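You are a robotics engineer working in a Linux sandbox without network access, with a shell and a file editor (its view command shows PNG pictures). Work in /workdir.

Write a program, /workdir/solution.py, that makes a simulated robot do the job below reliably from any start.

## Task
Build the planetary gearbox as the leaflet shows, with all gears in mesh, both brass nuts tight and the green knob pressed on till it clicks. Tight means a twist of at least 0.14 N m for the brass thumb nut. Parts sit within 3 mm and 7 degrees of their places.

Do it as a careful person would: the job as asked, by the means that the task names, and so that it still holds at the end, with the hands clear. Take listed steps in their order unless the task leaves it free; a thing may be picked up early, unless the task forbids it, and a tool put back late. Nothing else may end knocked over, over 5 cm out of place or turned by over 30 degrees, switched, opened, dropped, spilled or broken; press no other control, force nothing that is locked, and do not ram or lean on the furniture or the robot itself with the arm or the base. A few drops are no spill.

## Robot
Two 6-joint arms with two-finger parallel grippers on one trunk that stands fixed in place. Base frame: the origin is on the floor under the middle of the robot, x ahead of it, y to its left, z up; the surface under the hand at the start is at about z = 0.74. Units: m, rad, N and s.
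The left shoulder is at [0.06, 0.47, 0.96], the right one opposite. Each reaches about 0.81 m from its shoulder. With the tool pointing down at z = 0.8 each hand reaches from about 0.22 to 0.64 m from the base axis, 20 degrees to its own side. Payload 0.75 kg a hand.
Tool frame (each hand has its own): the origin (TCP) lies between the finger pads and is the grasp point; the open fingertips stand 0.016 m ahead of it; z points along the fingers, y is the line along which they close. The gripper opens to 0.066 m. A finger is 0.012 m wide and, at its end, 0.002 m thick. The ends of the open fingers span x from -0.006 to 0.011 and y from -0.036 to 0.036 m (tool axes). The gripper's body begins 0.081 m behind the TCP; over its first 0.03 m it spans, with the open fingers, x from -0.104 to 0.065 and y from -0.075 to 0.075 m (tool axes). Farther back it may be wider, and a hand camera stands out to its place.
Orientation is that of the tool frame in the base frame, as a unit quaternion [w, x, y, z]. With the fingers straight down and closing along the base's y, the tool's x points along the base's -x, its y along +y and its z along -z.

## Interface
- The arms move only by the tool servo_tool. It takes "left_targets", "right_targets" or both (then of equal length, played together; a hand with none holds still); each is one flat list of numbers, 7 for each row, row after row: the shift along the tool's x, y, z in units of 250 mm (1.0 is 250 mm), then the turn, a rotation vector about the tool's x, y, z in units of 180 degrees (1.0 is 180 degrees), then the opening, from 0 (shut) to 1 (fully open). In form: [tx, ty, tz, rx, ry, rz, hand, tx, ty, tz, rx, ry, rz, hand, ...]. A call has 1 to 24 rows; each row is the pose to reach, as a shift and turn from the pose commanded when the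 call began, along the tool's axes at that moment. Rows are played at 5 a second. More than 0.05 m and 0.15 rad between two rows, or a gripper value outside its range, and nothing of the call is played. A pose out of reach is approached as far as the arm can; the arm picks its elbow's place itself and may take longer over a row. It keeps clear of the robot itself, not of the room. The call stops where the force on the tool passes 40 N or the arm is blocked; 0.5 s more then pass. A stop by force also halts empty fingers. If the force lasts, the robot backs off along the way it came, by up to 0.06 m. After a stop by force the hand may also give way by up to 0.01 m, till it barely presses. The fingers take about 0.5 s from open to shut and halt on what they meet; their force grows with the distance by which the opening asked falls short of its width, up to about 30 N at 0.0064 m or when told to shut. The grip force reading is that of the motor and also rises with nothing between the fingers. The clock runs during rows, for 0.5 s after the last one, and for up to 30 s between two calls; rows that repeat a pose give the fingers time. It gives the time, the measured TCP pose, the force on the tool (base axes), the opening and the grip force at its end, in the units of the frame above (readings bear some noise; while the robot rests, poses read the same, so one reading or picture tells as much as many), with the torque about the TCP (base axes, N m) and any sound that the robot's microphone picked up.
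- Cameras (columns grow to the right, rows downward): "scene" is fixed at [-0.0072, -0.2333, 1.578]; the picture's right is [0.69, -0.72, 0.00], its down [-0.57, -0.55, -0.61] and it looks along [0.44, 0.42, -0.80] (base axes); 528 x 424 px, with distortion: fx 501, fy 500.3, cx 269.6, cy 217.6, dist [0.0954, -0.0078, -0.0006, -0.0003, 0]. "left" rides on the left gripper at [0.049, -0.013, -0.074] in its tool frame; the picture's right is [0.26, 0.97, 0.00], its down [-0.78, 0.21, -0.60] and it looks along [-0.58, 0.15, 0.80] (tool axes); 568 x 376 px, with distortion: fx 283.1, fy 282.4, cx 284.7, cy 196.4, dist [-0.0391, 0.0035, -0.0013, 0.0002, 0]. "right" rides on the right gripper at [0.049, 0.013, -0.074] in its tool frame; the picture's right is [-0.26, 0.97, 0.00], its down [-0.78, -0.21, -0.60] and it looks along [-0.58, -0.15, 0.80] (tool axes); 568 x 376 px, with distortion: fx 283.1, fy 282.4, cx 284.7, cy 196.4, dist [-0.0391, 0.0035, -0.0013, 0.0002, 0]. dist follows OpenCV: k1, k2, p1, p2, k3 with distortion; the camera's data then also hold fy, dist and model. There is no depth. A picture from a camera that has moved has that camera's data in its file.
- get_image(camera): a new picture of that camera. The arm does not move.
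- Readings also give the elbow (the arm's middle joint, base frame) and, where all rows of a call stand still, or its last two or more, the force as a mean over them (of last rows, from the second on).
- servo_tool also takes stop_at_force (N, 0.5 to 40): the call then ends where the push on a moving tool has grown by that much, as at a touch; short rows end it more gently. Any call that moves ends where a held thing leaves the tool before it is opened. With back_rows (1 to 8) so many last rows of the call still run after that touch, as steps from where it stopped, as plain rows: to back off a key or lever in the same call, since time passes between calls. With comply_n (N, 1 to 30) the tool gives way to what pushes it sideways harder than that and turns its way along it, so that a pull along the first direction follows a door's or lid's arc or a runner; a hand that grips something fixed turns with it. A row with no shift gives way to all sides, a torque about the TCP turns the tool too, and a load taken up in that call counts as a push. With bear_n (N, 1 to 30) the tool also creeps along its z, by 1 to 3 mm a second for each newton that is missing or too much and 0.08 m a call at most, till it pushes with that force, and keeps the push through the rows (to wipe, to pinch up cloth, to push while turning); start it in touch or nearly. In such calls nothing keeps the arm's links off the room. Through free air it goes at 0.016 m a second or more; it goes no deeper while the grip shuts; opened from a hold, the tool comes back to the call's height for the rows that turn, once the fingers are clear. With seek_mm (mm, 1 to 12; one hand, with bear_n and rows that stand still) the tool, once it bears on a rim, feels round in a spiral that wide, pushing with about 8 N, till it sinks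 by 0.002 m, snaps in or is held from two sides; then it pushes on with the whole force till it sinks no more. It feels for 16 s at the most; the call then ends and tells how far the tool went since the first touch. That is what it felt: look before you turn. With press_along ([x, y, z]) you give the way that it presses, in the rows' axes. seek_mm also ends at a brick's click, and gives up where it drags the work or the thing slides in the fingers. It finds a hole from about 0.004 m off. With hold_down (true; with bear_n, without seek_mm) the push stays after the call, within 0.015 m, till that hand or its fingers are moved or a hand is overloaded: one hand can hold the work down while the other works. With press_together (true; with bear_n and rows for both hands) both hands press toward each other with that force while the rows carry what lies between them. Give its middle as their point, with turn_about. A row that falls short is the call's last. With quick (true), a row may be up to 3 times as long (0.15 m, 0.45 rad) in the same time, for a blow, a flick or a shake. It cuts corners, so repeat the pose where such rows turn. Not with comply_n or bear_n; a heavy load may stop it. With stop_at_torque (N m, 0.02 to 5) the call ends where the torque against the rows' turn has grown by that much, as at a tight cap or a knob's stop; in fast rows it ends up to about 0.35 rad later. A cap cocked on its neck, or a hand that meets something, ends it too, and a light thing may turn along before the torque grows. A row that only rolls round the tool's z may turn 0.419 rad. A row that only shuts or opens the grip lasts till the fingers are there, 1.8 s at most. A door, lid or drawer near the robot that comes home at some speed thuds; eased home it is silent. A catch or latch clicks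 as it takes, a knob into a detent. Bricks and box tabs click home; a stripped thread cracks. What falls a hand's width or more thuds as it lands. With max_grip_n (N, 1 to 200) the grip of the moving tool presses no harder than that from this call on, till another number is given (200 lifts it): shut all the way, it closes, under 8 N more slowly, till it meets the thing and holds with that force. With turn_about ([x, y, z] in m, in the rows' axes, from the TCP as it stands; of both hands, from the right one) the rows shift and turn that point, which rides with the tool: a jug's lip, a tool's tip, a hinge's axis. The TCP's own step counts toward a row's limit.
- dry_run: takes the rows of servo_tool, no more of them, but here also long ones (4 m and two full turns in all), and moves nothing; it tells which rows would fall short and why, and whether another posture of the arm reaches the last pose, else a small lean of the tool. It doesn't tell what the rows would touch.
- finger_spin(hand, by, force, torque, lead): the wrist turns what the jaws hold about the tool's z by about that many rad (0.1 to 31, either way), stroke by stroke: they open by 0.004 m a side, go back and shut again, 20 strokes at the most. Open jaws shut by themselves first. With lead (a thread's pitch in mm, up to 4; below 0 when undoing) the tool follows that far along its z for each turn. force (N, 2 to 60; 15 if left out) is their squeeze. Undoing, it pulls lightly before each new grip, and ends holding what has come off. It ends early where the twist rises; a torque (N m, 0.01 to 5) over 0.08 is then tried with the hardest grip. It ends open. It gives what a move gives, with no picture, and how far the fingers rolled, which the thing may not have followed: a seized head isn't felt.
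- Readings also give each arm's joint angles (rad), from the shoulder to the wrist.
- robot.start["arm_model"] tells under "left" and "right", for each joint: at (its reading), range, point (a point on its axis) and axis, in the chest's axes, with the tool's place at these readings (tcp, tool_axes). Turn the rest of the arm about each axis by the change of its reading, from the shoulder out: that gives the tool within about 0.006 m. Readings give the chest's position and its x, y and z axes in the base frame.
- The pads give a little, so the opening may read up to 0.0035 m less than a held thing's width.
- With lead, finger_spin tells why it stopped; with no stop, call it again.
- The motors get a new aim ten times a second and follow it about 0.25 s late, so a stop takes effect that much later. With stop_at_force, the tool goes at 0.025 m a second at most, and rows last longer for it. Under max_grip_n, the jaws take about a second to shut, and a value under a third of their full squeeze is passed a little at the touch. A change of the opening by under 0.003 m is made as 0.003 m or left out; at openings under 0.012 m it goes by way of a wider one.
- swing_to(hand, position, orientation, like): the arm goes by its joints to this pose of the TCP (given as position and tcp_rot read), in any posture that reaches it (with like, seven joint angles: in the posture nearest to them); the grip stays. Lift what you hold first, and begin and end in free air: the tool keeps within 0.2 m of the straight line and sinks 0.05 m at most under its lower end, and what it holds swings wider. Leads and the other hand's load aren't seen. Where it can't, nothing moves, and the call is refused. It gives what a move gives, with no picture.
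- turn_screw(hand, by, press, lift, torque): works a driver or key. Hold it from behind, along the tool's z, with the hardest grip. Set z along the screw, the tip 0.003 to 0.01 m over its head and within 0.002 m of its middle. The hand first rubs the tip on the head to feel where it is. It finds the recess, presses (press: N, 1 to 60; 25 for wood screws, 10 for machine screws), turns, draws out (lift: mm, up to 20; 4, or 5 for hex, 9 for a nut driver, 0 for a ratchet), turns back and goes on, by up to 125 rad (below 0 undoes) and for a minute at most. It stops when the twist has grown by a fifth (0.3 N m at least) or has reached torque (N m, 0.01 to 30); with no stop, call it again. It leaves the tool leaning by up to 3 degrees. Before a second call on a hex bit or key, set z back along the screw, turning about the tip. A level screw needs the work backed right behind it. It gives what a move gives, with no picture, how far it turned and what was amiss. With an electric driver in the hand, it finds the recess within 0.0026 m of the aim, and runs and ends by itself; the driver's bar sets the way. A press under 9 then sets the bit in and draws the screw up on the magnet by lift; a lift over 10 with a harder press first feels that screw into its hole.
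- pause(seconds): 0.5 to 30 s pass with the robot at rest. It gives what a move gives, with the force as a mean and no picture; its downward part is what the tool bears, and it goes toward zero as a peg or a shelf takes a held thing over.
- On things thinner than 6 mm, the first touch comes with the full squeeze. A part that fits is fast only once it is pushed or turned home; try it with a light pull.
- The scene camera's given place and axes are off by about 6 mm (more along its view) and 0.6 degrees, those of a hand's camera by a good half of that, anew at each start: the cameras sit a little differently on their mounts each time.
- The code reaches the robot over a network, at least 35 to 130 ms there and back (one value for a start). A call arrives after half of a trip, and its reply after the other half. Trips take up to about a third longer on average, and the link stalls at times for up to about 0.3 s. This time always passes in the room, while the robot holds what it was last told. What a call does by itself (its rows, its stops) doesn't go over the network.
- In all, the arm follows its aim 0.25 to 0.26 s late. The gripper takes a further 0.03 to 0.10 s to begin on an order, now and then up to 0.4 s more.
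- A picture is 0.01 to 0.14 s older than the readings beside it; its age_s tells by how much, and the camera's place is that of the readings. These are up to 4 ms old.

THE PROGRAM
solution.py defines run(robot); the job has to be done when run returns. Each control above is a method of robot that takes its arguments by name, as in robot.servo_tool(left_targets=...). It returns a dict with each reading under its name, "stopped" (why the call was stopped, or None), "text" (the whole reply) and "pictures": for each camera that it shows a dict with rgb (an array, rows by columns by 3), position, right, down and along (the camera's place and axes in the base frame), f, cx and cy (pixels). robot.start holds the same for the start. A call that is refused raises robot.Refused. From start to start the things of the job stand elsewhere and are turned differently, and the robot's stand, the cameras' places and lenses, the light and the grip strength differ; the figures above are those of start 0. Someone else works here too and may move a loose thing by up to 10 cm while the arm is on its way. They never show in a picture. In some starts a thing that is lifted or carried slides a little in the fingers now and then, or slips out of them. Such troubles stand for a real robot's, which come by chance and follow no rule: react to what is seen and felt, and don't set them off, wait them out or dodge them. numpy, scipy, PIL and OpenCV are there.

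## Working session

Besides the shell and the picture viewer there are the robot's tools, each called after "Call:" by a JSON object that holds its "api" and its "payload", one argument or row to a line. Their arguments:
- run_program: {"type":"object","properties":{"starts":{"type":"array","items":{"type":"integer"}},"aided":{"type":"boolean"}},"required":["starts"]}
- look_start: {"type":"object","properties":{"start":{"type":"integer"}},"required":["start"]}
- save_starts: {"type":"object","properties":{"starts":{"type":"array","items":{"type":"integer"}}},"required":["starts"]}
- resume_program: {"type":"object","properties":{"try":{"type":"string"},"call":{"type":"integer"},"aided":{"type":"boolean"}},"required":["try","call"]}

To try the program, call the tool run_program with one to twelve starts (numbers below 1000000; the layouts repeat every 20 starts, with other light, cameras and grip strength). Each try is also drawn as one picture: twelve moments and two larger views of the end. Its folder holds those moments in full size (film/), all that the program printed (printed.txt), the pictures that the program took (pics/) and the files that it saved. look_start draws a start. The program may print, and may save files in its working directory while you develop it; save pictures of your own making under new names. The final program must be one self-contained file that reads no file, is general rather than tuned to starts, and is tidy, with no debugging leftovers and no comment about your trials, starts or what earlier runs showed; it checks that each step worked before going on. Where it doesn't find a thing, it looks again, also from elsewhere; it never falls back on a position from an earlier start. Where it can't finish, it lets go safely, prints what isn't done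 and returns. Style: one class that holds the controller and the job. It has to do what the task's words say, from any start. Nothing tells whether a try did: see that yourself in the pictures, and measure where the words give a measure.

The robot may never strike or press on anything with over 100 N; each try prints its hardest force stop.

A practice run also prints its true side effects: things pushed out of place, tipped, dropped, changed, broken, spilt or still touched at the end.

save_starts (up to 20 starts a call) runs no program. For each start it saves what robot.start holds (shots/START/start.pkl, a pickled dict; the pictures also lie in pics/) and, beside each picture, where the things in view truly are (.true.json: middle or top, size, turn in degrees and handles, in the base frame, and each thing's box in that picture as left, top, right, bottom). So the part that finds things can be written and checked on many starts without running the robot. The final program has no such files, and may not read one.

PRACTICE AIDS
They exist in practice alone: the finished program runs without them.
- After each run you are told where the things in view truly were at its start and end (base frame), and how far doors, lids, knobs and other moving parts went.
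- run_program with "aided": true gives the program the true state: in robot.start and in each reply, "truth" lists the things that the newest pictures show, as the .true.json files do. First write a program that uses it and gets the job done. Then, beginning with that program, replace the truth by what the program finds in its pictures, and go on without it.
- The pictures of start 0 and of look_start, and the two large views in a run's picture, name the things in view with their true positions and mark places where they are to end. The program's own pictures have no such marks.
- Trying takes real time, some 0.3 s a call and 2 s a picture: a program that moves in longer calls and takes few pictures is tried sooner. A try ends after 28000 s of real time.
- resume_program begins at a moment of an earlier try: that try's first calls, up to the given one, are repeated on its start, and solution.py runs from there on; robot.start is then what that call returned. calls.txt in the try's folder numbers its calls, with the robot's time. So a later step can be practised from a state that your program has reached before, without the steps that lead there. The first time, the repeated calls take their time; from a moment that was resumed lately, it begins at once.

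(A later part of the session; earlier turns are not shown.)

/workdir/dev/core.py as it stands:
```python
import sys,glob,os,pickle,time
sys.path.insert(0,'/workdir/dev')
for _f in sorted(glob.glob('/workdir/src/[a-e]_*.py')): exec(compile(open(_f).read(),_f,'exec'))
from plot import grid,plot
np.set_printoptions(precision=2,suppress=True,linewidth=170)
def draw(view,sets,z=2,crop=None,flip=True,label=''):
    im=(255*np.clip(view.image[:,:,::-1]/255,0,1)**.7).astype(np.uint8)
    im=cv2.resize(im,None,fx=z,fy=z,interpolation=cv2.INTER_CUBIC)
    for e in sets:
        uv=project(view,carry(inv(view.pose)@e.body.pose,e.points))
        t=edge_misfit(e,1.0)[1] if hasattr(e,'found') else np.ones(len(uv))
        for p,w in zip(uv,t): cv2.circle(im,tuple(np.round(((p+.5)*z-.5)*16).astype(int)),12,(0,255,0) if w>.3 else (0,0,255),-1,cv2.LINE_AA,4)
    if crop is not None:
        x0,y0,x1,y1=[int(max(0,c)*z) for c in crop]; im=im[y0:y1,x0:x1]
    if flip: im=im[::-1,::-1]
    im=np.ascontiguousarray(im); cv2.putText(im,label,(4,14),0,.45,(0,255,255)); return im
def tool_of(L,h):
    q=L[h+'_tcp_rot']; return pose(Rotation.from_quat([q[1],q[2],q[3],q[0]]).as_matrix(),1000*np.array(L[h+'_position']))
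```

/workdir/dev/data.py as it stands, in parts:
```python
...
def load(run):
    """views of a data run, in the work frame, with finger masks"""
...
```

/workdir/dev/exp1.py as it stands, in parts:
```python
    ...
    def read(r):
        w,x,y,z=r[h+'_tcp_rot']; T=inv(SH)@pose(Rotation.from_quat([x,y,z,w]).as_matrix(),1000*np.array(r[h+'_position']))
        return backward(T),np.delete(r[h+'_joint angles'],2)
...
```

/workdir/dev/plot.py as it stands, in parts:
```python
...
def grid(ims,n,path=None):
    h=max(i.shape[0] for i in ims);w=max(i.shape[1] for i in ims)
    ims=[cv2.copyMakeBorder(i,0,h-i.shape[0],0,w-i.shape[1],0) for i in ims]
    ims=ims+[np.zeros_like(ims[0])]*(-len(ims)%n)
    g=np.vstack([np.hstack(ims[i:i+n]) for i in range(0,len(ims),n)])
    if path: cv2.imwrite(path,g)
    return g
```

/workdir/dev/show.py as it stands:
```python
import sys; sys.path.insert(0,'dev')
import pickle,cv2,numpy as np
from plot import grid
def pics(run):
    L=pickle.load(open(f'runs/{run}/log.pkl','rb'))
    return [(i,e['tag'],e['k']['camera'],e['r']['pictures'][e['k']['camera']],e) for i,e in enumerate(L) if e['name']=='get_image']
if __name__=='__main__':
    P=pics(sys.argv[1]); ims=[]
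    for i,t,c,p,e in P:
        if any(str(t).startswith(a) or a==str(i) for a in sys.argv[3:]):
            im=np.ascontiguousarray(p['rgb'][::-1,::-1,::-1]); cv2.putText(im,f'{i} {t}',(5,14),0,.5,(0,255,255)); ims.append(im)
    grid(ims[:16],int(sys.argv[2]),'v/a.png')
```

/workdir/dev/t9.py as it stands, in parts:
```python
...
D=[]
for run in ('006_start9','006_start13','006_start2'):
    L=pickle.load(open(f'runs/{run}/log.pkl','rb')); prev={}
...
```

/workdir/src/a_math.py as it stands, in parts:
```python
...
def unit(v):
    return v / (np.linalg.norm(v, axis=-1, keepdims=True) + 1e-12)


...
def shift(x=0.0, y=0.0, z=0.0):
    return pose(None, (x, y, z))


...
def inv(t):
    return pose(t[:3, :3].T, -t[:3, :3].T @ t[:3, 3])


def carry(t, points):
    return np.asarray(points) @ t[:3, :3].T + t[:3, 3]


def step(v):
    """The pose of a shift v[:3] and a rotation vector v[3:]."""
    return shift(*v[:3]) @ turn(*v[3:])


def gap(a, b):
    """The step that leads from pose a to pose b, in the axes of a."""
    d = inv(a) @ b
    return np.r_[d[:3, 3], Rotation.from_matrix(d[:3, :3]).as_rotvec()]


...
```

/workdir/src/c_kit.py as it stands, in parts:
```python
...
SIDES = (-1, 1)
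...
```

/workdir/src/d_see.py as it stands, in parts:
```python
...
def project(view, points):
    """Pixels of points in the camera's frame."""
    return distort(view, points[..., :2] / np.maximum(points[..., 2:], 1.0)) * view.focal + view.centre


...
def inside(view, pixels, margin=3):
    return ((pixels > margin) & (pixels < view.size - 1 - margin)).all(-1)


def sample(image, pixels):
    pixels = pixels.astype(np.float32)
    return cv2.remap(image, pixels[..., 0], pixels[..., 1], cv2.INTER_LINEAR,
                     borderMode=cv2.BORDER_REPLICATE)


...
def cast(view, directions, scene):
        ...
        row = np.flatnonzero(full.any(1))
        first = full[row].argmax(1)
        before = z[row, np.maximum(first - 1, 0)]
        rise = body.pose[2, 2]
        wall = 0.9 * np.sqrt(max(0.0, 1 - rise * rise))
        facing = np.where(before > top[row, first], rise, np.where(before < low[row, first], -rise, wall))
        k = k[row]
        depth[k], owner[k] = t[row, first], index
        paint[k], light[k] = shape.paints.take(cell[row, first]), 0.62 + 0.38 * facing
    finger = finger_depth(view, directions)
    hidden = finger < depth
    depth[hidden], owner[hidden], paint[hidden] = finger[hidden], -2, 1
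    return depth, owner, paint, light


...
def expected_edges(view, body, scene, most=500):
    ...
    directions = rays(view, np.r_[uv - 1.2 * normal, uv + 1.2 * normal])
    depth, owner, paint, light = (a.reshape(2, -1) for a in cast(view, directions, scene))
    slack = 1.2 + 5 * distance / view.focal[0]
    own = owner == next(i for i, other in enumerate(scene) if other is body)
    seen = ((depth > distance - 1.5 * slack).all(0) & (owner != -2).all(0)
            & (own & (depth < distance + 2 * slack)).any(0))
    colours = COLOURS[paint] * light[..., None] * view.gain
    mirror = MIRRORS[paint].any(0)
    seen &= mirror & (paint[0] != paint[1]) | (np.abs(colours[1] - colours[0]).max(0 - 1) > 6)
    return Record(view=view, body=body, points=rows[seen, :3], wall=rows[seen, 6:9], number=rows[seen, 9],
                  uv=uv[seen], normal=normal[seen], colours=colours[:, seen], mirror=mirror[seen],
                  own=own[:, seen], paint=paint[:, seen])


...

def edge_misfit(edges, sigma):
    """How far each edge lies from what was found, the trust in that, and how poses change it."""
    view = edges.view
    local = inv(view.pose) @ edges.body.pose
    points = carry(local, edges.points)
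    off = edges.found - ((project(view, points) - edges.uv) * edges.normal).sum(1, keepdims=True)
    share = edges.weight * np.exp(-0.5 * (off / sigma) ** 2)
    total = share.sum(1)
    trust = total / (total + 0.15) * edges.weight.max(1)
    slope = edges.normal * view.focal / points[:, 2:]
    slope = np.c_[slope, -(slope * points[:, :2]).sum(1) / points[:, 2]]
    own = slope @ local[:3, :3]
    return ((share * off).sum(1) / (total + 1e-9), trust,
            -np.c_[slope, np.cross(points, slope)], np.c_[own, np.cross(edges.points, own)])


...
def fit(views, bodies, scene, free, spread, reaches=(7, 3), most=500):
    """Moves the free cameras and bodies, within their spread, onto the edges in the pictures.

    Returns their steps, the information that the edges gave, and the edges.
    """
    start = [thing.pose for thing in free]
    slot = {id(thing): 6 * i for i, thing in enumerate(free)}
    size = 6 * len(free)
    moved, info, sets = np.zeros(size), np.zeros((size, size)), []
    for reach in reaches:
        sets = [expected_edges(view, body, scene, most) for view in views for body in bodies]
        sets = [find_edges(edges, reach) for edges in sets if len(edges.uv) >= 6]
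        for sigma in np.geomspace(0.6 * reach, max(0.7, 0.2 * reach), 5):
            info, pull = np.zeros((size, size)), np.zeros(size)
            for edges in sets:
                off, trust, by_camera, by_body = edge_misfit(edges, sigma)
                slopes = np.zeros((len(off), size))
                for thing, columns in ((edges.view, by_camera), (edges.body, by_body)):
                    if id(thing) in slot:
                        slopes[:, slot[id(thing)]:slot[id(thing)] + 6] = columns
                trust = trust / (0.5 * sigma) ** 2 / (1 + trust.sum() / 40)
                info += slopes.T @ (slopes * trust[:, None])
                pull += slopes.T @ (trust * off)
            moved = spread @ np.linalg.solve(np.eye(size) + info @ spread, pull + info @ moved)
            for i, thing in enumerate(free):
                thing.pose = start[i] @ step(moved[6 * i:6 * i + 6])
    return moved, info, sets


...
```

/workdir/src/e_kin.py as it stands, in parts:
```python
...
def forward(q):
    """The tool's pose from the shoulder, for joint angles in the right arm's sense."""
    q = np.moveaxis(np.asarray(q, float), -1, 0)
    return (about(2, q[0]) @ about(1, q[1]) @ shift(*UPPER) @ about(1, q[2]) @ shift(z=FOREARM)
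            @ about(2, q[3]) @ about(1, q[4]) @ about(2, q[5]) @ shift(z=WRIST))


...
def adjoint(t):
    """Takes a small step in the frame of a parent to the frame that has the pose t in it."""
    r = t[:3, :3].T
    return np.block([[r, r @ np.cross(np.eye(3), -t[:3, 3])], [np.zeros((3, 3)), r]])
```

View /workdir/v/a.png

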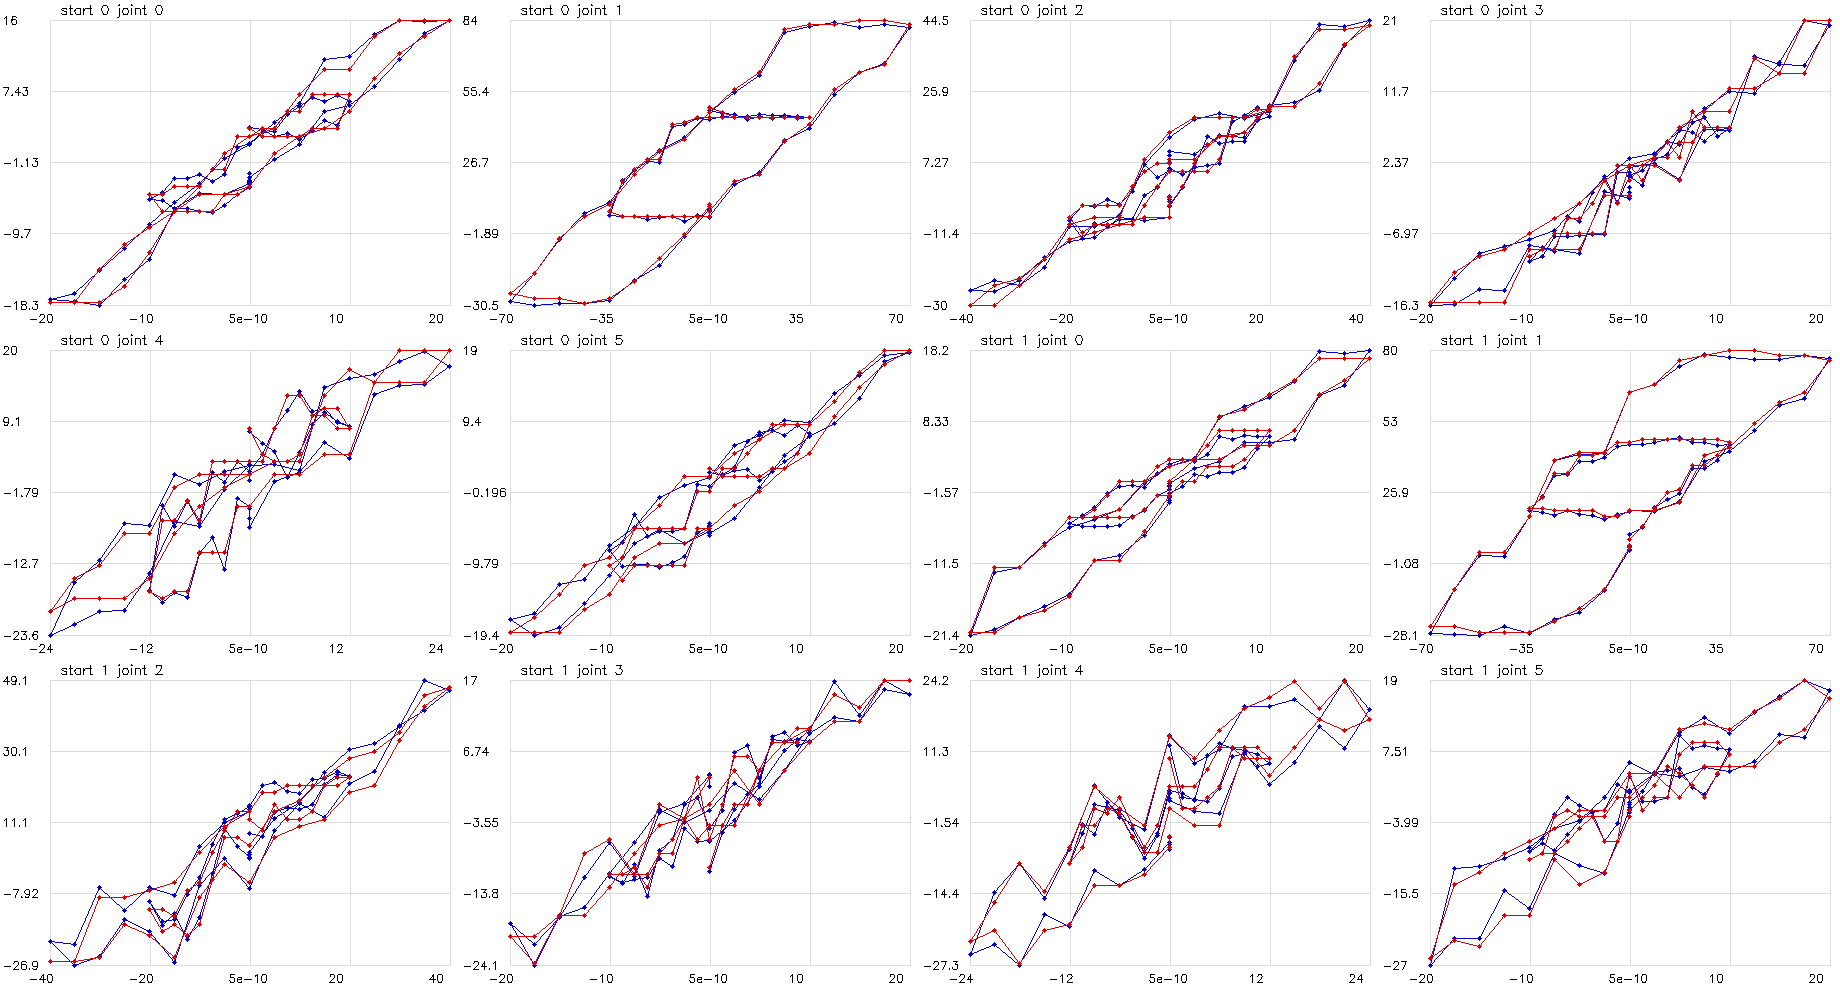

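```bash
cd /workdir; cat > dev/t11.py <<'E'
from core import *
for s in (0,1):
  for part in (slice(0,71),slice(71,142)):
    L=pickle.load(open(f'runs/007_start{s}/log.pkl','rb'))[part]
    A=np.array([l[1] for l in L]); Q=np.array([l[2] for l in L])
    d=np.sign(np.diff(A[:,0],prepend=A[0,0])); 
    # steady sliding samples of the large loop
    k=[i for i in range(40,68) if abs(d[i-5:i+1].sum())==6]
    E=(Q-A)[k]*1000; D=d[k]
    for g in (-1,1): E[D==g]-=E[D==g].mean(0)
    P=np.array([forward(Q[i])[:3,3]-forward(Q[i]-e/1000)[:3,3] for i,e in zip(k,E)])
    print(s,part,len(k),'joint sd',E.std(0),'tcp sd',P.std(0)); print(np.corrcoef(E.T)[[1,2,2],[2,4,3]], 'lag1',[round(np.corrcoef(E[1:,j],E[:-1,j])[0,1],2) for j in range(6)])
    print(np.array([1000*(Q[i]-Q[i-1]) for i in (33,34,35,68,69,70)]))
E
python dev/t11.py
```

```text
0 slice(0, 71, None) 17 joint sd [0.92 2.81 3.93 1.63 3.82 1.48] tcp sd [0.74 0.49 1.19]
[-0.55 -0.66 -0.14] lag1 [np.float64(0.33), np.float64(0.22), np.float64(0.35), np.float64(-0.12), np.float64(0.64), np.float64(0.13)]
[[ 0.34  0.    2.08  0.7  -0.2   0.18]
 [ 0.54 -0.25  1.8  -0.01 -1.56 -1.33]
 [ 0.28  0.41  1.02  0.01 -1.43  0.28]
 [ 0.17 -0.25  4.56  0.69 -2.42  0.02]
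 [-0.04  0.92  0.84  0.69  0.12 -0.19]
 [ 1.02  1.63 -1.39 -1.22  2.33  1.29]]
0 slice(71, 142, None) 17 joint sd [1.1  2.96 5.04 2.44 3.17 4.14] tcp sd [0.58 0.52 1.38]
[-0.75 -0.7   0.38] lag1 [np.float64(-0.28), np.float64(0.12), np.float64(-0.07), np.float64(-0.43), np.float64(-0.21), np.float64(-0.2)]
[[-0.02  1.31 -1.41  1.49  1.4   0.05]
 [ 0.73 -1.34  3.51  0.14 -2.26 -0.42]
 [ 0.56  1.45 -2.51 -1.99  2.03  1.8 ]
 [ 0.79  0.17  1.88 -1.38 -0.85  0.39]
 [-0.04  0.18  2.7   2.24 -1.18 -1.6 ]
 [ 0.51 -0.33  2.62  0.32 -2.25 -0.75]]
1 slice(0, 71, None) 17 joint sd [1.16 1.68 2.88 2.03 1.84 2.48] tcp sd [0.46 0.67 0.66]
[-0.68 -0.5  -0.42] lag1 [np.float64(0.11), np.float64(0.17), np.float64(0.51), np.float64(0.22), np.float64(0.04), np.float64(0.44)]
[[-0.14  1.64 -0.73  0.7   0.97 -0.3 ]
 [-0.05 -0.57  2.7  -0.   -2.13 -0.05]
 [-0.16  1.03 -0.03  0.67  0.87 -2.19]
 [ 0.51 -0.68  2.87  0.01 -2.2   0.51]
 [ 1.    1.11 -0.51 -1.23  1.97 -1.28]
 [-0.02  1.17 -0.61  0.7   1.32 -0.18]]
1 slice(71, 142, None) 17 joint sd [1.54 5.76 6.59 2.91 4.19 3.17] tcp sd [0.59 0.75 2.08]
[-0.9  -0.86  0.13] lag1 [np.float64(0.06), np.float64(0.19), np.float64(0.14), np.float64(0.3), np.float64(-0.27), np.float64(-0.27)]
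[[ 0.39  0.32 -0.26 -0.18 -0.24  0.35]
 [ 0.25 -0.15  0.95  0.07 -0.82 -0.17]
 [ 0.25 -0.11  0.55 -0.02 -0.5   0.02]
 [ 0.25 -0.19  1.35  0.16 -1.14 -0.38]
 [ 0.65 -0.05  0.28 -1.75  0.82  1.23]
 [-0.27  1.32 -1.09  1.69  1.24 -0.38]]
```

```bash
cd /workdir; python - <<'E'
import sys; sys.path.insert(0,'dev')
from show import *
P=pics('006_start9'); print([(i,t) for i,t,c,p,e in P][:70])
ims=[]
for i,t,c,p,e in P[:9]:
    im=np.ascontiguousarray(p['rgb'][::-1,::-1,::-1] if c!='scene' else p['rgb'][:,:,::-1]); cv2.putText(im,f'{i} {t}',(5,14),0,.5,(0,255,255)); ims.append(im)
grid(ims,3,'v/a.png')
E
```

```text
[(2, 'scene'), (4, 'survey'), (6, 'survey'), (8, 'survey'), (10, 'survey'), (12, 'housing'), (14, 'housing'), (16, 'housing'), (18, 'housing'), (20, 'housing'), (22, 'housing'), (24, 'housing'), (27, 'housing'), (30, 'far axle steel'), (32, 'top axle steel'), (34, 'near axle steel'), (36, 'fingers'), (38, 'fingers'), (40, 'fingers'), (42, 'fingers'), (44, 'fingers'), (46, 'fingers'), (48, 'side axle steel'), (51, 'far gear grey'), (53, 'top gear grey'), (55, 'near gear grey'), (57, 'side gear grey'), (60, 'far carrier teal'), (62, 'top carrier teal'), (64, 'near carrier teal'), (66, 'side carrier teal'), (69, 'far axle steel'), (71, 'top axle steel'), (73, 'near axle steel'), (75, 'side axle steel'), (78, 'far axle steel'), (80, 'top axle steel'), (82, 'near axle steel'), (84, 'side axle steel'), (87, 'far bearing black'), (89, 'top bearing black'), (91, 'near bearing black'), (93, 'side bearing black'), (98, 'survey'), (100, 'survey'), (102, 'survey'), (104, 'survey'), (106, 'housing'), (108, 'housing'), (110, 'housing'), (112, 'housing'), (114, 'housing'), (116, 'housing'), (119, 'far gear yellow'), (121, 'top gear yellow'), (123, 'near gear yellow'), (125, 'fingers'),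 (127, 'fingers'), (129, 'fingers'), (131, 'fingers'), (133, 'fingers'), (135, 'fingers'), (137, 'side gear yellow'), (140, 'far nut brass'), (142, 'top nut brass'), (144, 'near nut brass'), (146, 'side nut brass'), (149, 'far cover white'), (151, 'near cover white'), (153, 'side cover white')]
```

View /workdir/v/a.png

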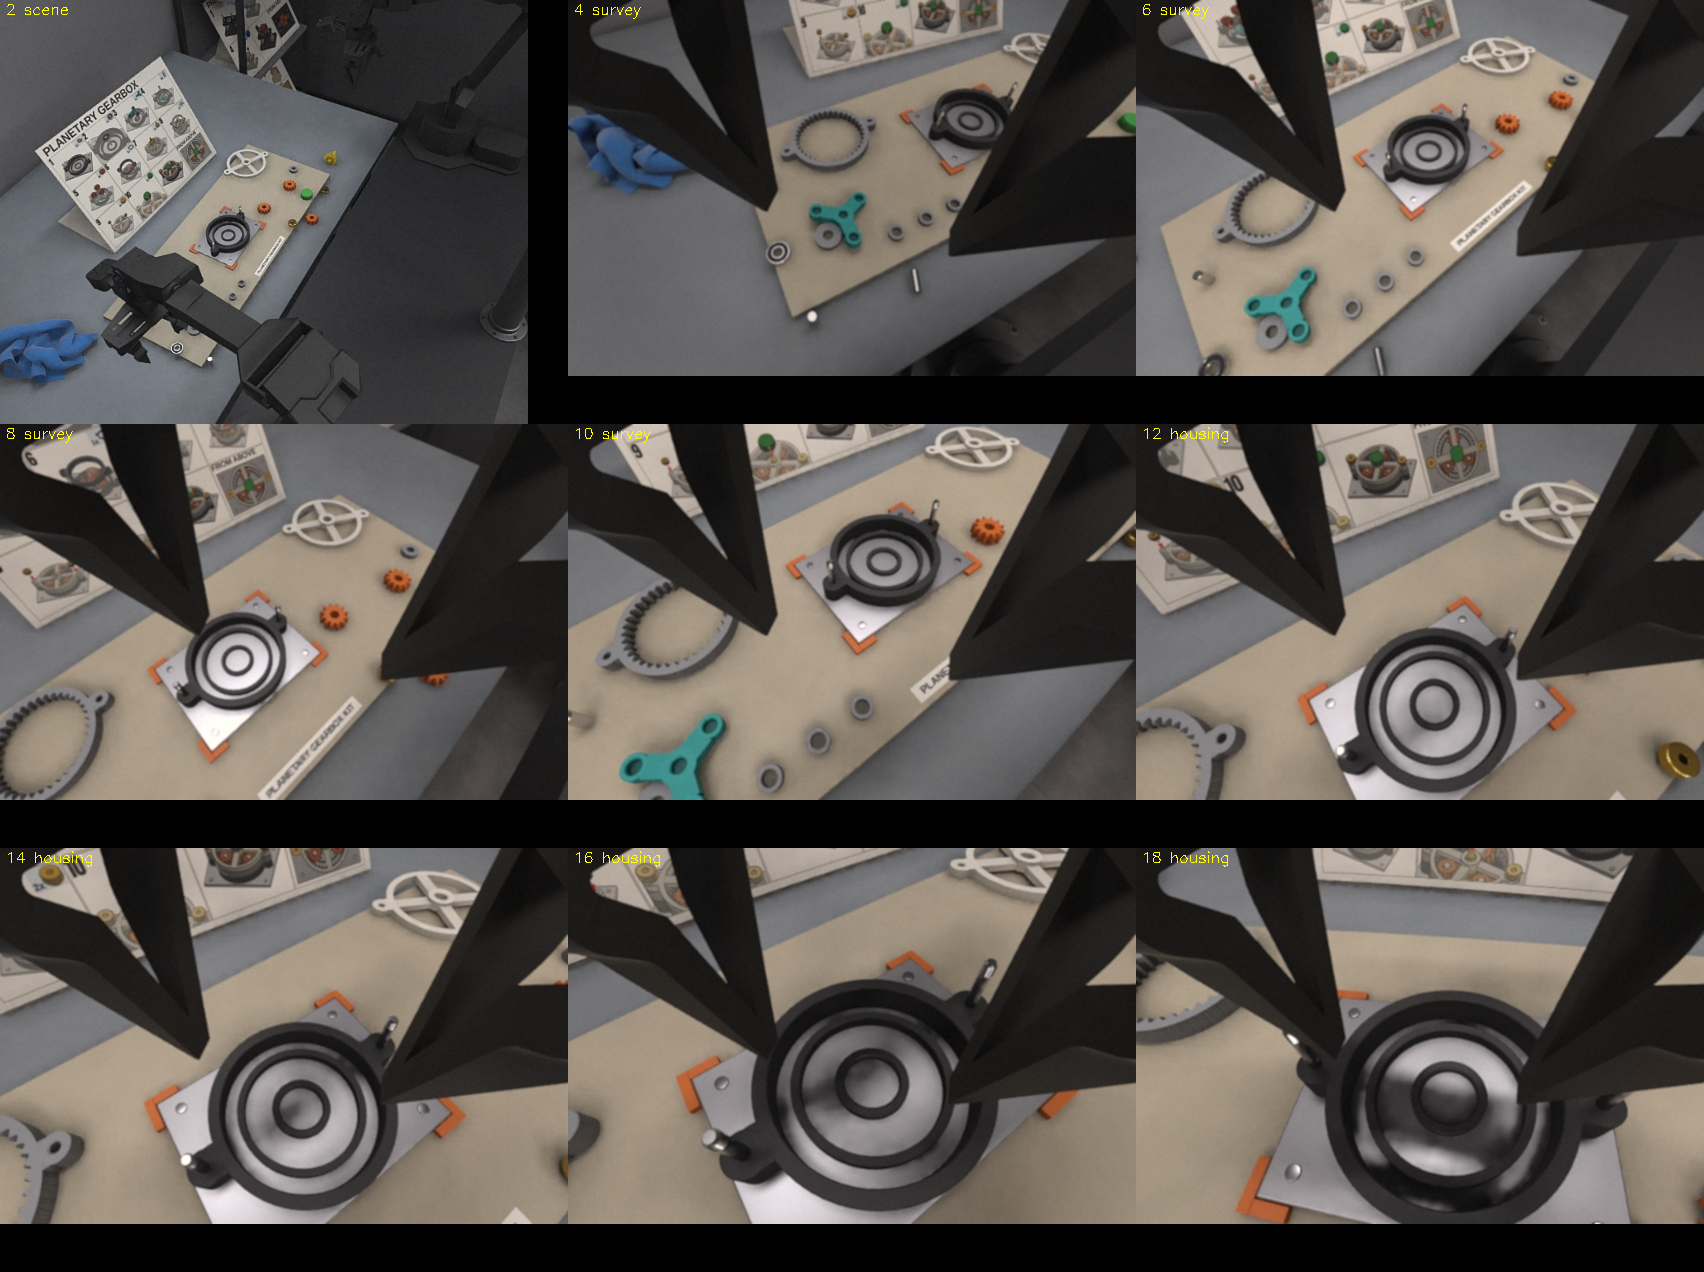

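```bash
cd /workdir; df -h . | tail -1; ls runs/006_start9/pics | head -5; du -sh runs/006_start9/pics; cat runs/006_start9/pics/$(ls runs/006_start9/pics | grep json | sed -n 5p); head -8 runs/007_start0/calls.txt | cut -c1-200; python - <<'E'
import pickle,numpy as np
L=pickle.load(open('runs/006_start9/log.pkl','rb'))
r=L[3]['r']; print({k:v for k,v in r.items() if k not in('pictures','truth')})
S=pickle.load(open('shots/9/start.pkl','rb')); print(S['arm_model']['right'])
E
```

```text
/dev/vda        252G  2.9G   79G   4% /
000_left.json
000_left.png
000_right.json
000_right.png
000_scene.json
25M	runs/006_start9/pics
{"position": [0.2331, 0.2972, 1.0498], "right": [0.459, 0.8884, 0.0014], "down": [0.7197, -0.3728, 0.5858], "along": [0.5209, -0.2679, -0.8105], "f": 283.1, "cx": 284.7, "cy": 196.4, "fy": 282.4, "dist": [-0.0391, 0.0035, -0.0013, 0.0002, 0], "model": "radial", "age_s": 0.04}1 1.4 s swing_to
2 3.0 s swing_to
3 4.0 s servo_tool
4 5.1 s servo_tool
5 6.1 s servo_tool
6 7.1 s servo_tool
7 8.2 s servo_tool
8 9.3 s servo_tool
{'stopped': None, 'text': "time_s: 6.1\nleft_position: [0.2766, 0.2743, 0.9749]\nleft_tcp_rot: [-0.007, 0.359, 0.933, 0.002]\nleft_contact_force: [-8.5, 8.1, -0.3]\nleft_mean force: [-8.84, 8.7, -2.64]\nleft_wrist_torque: [0.3, 0.21, 0.03]\nleft_width: 0.066\nleft_grasp_force: 0.1\nleft_joint angles: [0.733, -0.168, 0.0, 2.046, 0.002, 1.278, -0.003]\nleft_elbow: [0.0669, 0.4642, 1.2662]\nright_position: [0.3, -0.4195, 0.9942]\nright_tcp_rot: [-0.014, -0.085, 0.996, -0.003]\nright_contact_force: [9.6, 2.9, 2.0]\nright_mean force: [10.71, 3.74, 1.85]\nright_wrist_torque: [-0.01, 0.25, -0.07]\nright_width: 0.066\nright_grasp_force: 0.1\nright_joint angles: [0.209, -0.33, 0.0, 2.133, -0.002, 1.368, 0.037]\nright_elbow: [0.02, -0.4779, 1.263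]\nleft joints allow a turn about the tool's z of: [2.967, -2.967]\nchest position: [-0.0001, 0.0, 0.9598]\nchest axes: [[1.0, 0.0, 0.0], [0.0, 1.0, 0.0], [0.0, 0.0, 1.0]]", 'time_s': 6.1, 'left_position': [0.2766, 0.2743, 0.9749], 'left_tcp_rot': [-0.007, 0.359, 0.933, 0.002], 'left_contact_force': [-8.5, 8.1, -0.3], 'left_mean force': [-8.84, 8.7, -2.64], 'left_wrist_torque': [0.3, 0.21, 0.03], 'left_width': 0.066, 'left_grasp_force': 0.1, 'left_joint angles': [0.733, -0.168, 0.0, 2.046, 0.002, 1.278, -0.003], 'left_elbow': [0.0669, 0.4642, 1.2662], 'right_position': [0.3, -0.4195, 0.9942], 'right_tcp_rot': [-0.014, -0.085, 0.996, -0.003], 'right_contact_force': [9.6, 2.9, 2.0], 'right_mean force': [10.71, 3.74, 1.85], 'right_wrist_torque': [-0.01, 0.25, -0.07], 'right_width': 0.066, 'right_grasp_force': 0.1, 'right_joint angles': [0.209, -0.33, 0.0, 2.133, -0.002, 1.368, 0.037], 'right_elbow': [0.02, -0.4779, 1.263], "left joints allow a turn about the tool's z of": [2.967, -2.967], 'chest position': [-0.0001, 0.0, 0.9598], 'chest axes': [[1.0, 0.0, 0.0], [0.0, 1.0, 0.0], [0.0, 0.0, 1.0]]}
{'at': [0.91246, 0.33266, 0.0, 1.35228, -0.00052, 1.46904, 0.91141], 'range': [[-3.05433, 3.05433], [-1.81514, 1.22173], [0.0, 0.0], [0.03491, 3.10669], [-3.05433, 3.05433], [-1.8326, 2.19911], [-3.05433, 3.05433]], 'point': [[0.06, -0.47, -0.0481], [0.06, -0.47, 0.0], [0.06, -0.47, 0.0], [0.1544, -0.348, 0.2641], [0.2759, -0.1908, 0.2414], [0.3367, -0.1122, 0.23], [0.336, -0.1133, 0.1252]], 'axis': [[0.0, 0.0, 1.0], [-0.791, 0.6118, 0.0], [0.0, 0.0, 0.0], [-0.791, 0.6118, 0.0], [0.6078, 0.7859, -0.1138], [-0.791, 0.6118, -0.0005], [-0.0071, -0.01, -0.9999]], 'slides': [False, False, False, False, False, False, False], 'tcp': [0.3354, -0.1142, 0.0302], 'tool_axes': [[-1.0, -0.0003,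 0.0063], [-0.0003, 1.0, -0.01], [-0.0063, -0.01, -0.9999]]}
```

```bash
cd /workdir; python - <<'E'
import re
s=open('src/d_see.py').read()
s=s.replace(".max(0 - 1) > 6",".max(1) > 6").replace("0.62 + 0.38 * facing","0.58 + 0.42 * facing")
s=s.replace('''    Returns their steps, the information that the edges gave, and the edges.
    """''','''    Returns the pull on them (their steps are spread @ pull), its information, and the edges.
    """''')
s=s.replace("moved, info, sets = np.zeros(size), np.zeros((size, size)), []","moved, pull, info, sets = np.zeros(size), np.zeros(size), np.zeros((size, size)), []")
s=s.replace("""            moved = spread @ np.linalg.solve(np.eye(size) + info @ spread, pull + info @ moved)
""","""            pull = np.linalg.solve(np.eye(size) + info @ spread, pull + info @ moved)
            moved = spread @ pull
""").replace("return moved, info, sets","return pull, info, sets")
open('src/d_see.py','w').write(s)
E
cat > src/e_hand.py <<'E'
# ---------------------------------------------------------------- the hand

# The hand frame has the tool's axes and its origin midway between the fingertips.
WIDE = 66.0
FINGER = (
    [(x, y, 0) for x in (-4.8, 4.8) for y in (-0.2, 2.2)]
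    + [(-38, 9.3, -88), (-38, 38, -88), (17, 6.2, -57), (16.3, 28, -57)],
    [(x, y, z) for x, z in ((19, -56), (24, -61), (25, -68), (23, -73), (16, -77), (14, -95),
                            (-20, -95), (0, -56)) for y in (-0.108 * z, 26)],
)
PALM = [(x, y, z) for x in (-104, 68) for y in (-75, 75) for z in (-97, -130)]
CAMERA = [(x, y, z) for x, z in ((32, -76), (70, -104)) for y in (-36, 36)] + [(32, 0, -104)]


def finger_planes(mount, opening):
    """The fingers as convex bodies in the frame of a camera with this pose in the hand."""
    return [ConvexHull(carry(inv(mount), (np.array(piece) + [0, opening / 2, 0]) * [1, side, 1])).equations
            for piece in FINGER for side in SIDES]


def finger_lines(opening, camera_y):
    """Points on the fingers' straight edges that a hand camera sees against the work.

    Each row holds the place, the edge's direction and a place inside the finger.
    """
    front, back = (4.75, -0.3, 0), (-4.75, -0.3, 0)
    rows = []
    for side in SIDES:
        lines = [((4.75, 2.1, 0), (17, 29.5, -61), 0.06, 0.55, 16)]
        if opening / 2 > side * camera_y + 6:
            lines += [(front, back, 0.2, 0.8, 5), (back, (-27.7, 6.2, -61), 0.05, 0.9, 16)]
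        elif opening / 2 < side * camera_y - 2:
            lines += [(front, (17, 6.2, -61), 0.06, 0.4, 16)]
        for a, b, first, last, count in lines:
            a, b, core = ((np.array(p) + [0, opening / 2, 0]) * [1, side, 1] for p in (a, b, (3, 4, -26)))
            rows += [np.r_[a + t * (b - a), unit(b - a), core] for t in np.linspace(first, last, count)]
    return np.array(rows)


def fit_mount(views, mount):
    """The camera's pose in the hand, from where the fingers' edges lie in its pictures."""
    moved = np.zeros(6)
    prior = np.diag(np.array([3, 3, 3, 0.006, 0.006, 0.006]) ** -2)
    for reach in (22, 16, 12, 6, 6, 3, 3, 3):
        info, pull = prior.copy(), -prior @ moved
        back = inv(mount @ step(moved))
        for view in views:
            rows = finger_lines(view.opening, mount[1, 3])
            points = carry(back, rows[:, :3])
            uv = project(view, points)
            normal = unit(project(view, carry(back, rows[:, :3] + 0.1 * rows[:, 3:6])) - uv)[:, ::-1] * [1, -1]
            normal *= np.sign(((uv - project(view, carry(back, rows[:, 6:]))) * normal).sum(1))[:, None]
            steps = np.arange(-reach - 1, reach + 1.01, 0.25)
            line = sample(view.image, uv[:, None] + normal[:, None] * steps[:, None]).mean(2)
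            dark = 0.5 * np.median(view.image) + 12
            rise = (line[:, 8:] - line[:, :-8]) * (line[:, :-8] < dark)
            off = steps[4:-4][rise.argmax(1)]
            trust = (rise.max(1) > 0.35 * dark) * inside(view, uv) / (1 + (off / (0.35 * reach)) ** 2)
            slopes = -pixel_slopes(view, points, normal)
            info += slopes.T @ (slopes * trust[:, None])
            pull += slopes.T @ (trust * off)
        moved += np.linalg.solve(info, pull)
    return mount @ step(moved)


def thinned(points, spacing):
    return points[np.unique(np.round(points / spacing) @ [1, 1e3, 1e6], return_index=True)[1]]


def skin(corners, spacing):
    """Points all over a convex body."""
    corners = np.array(corners, float)
    t = np.linspace(0, 1, 90)
    u, v = (a.ravel() for a in np.meshgrid(t, t))
    weights = np.c_[u, v, 1 - u - v][u + v <= 1]
    faces = [weights @ corners[face] for face in ConvexHull(corners).simplices]
    return thinned(np.vstack([corners] + faces), spacing)


TIP_SKIN = skin(FINGER[0], 2.6)
TIP_SKIN = TIP_SKIN[TIP_SKIN[:, 2] > -30]
FINGER_SKIN = np.vstack([skin(piece, 11) for piece in FINGER])
FINGER_SKIN = FINGER_SKIN[FINGER_SKIN[:, 2] <= -30]
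PALM_SKIN = np.vstack([skin(PALM, 16), skin(CAMERA, 16)])
PALM_SKIN = PALM_SKIN[(PALM_SKIN[:, 2] > -105) | (np.abs(PALM_SKIN[:, 0] + 18) > 80)]


def hand_skin(opening):
    """Points on the fingertips, and points on the rest of the hand."""
    tips, fingers = (np.vstack([(points + [0, opening / 2, 0]) * [1, side, 1] for side in SIDES])
                     for points in (TIP_SKIN, FINGER_SKIN))
    return tips, np.vstack([fingers, PALM_SKIN])


E
python - <<'E'
s=open('/workdir/src/d_see.py').read()
s=s.replace('''def edge_misfit(edges, sigma):''','''def pixel_slopes(view, points, normal):
    """How far the pixels of points in the camera's frame go along the normals, for small steps."""
    slope = normal * view.focal / points[:, 2:]
    slope = np.c_[slope, -(slope * points[:, :2]).sum(1) / points[:, 2]]
    return np.c_[slope, np.cross(points, slope)]


def edge_misfit(edges, sigma):''')
s=s.replace('''    slope = edges.normal * view.focal / points[:, 2:]
    slope = np.c_[slope, -(slope * points[:, :2]).sum(1) / points[:, 2]]
    own = slope @ local[:3, :3]
    return ((share * off).sum(1) / (total + 1e-9), trust,
            -np.c_[slope, np.cross(points, slope)], np.c_[own, np.cross(edges.points, own)])''','''    slopes = pixel_slopes(view, points, edges.normal)
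    own = slopes[:, :3] @ local[:3, :3]
    return (share * off).sum(1) / (total + 1e-9), trust, -slopes, np.c_[own, np.cross(edges.points, own)]''')
open('/workdir/src/d_see.py','w').write(s)
E
python - <<'E'
import sys; sys.path.insert(0,'/workdir/dev')
from core import *
print(len(TIP_SKIN),len(FINGER_SKIN),len(PALM_SKIN))
inst=pickle.load(open('/workdir/dev/fing.pkl','rb')); M=pickle.load(open('/workdir/dev/mounts.pkl','rb'))
for j,V in enumerate(inst):
    for v in V: v.opening=v.w
    U=[v for v in V if v.w>15]
    t=time.time(); m=fit_mount(U,shift(z=-16)@V[0].mount); print([round(v.w) for v in U],gap(shift(z=-16)@M[j],m)*[1,1,1,57,57,57],gap(shift(z=-16)@V[0].mount,m)*[1,1,1,57,57,57],round(time.time()-t,2))
# adjoint test
A=step(np.array([10,20,30,.3,-.5,.8])); d=np.array([.01,.02,-.01,1e-4,2e-4,-3e-4])
print(gap(A,step(d)@A)*1e3, adjoint(A)@d*1e3)
E
```

```text
284 104 238
[50, 33, 20, 65] [-0.21 -0.15  0.25 -0.02  0.1  -0.09] [0.64 0.72 1.72 0.03 0.63 0.05] 0.11
[50, 33, 20, 66] [ 0.11  0.03  0.06  0.03 -0.06 -0.  ] [ 1.9  -0.05  0.09 -0.43  0.13  0.11] 0.12
[50, 33, 20, 66] [ 0.05  0.05  0.06  0.04 -0.03  0.01] [ 1.9   2.87  2.13  0.02  0.33 -0.19] 0.11
[50, 33, 20, 66] [-0.05 -0.08  0.13 -0.03  0.02  0.  ] [ 4.17  2.12 -0.41 -0.08 -0.28 -0.25] 0.1
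[50, 33, 20, 66] [ 0.06 -0.08  0.31  0.03 -0.02 -0.02] [-3.01  0.95  2.23 -0.12  0.5   0.06] 0.11
[50, 33, 20, 66] [-0.03  0.03  0.05  0.03  0.01 -0.01] [ 2.17 -2.05  4.47 -0.03  0.04  0.31] 0.11
[ 16.15  -7.78 -21.42   0.02   0.04  -0.37] [ 16.15  -7.78 -21.42   0.02   0.04  -0.37]
```

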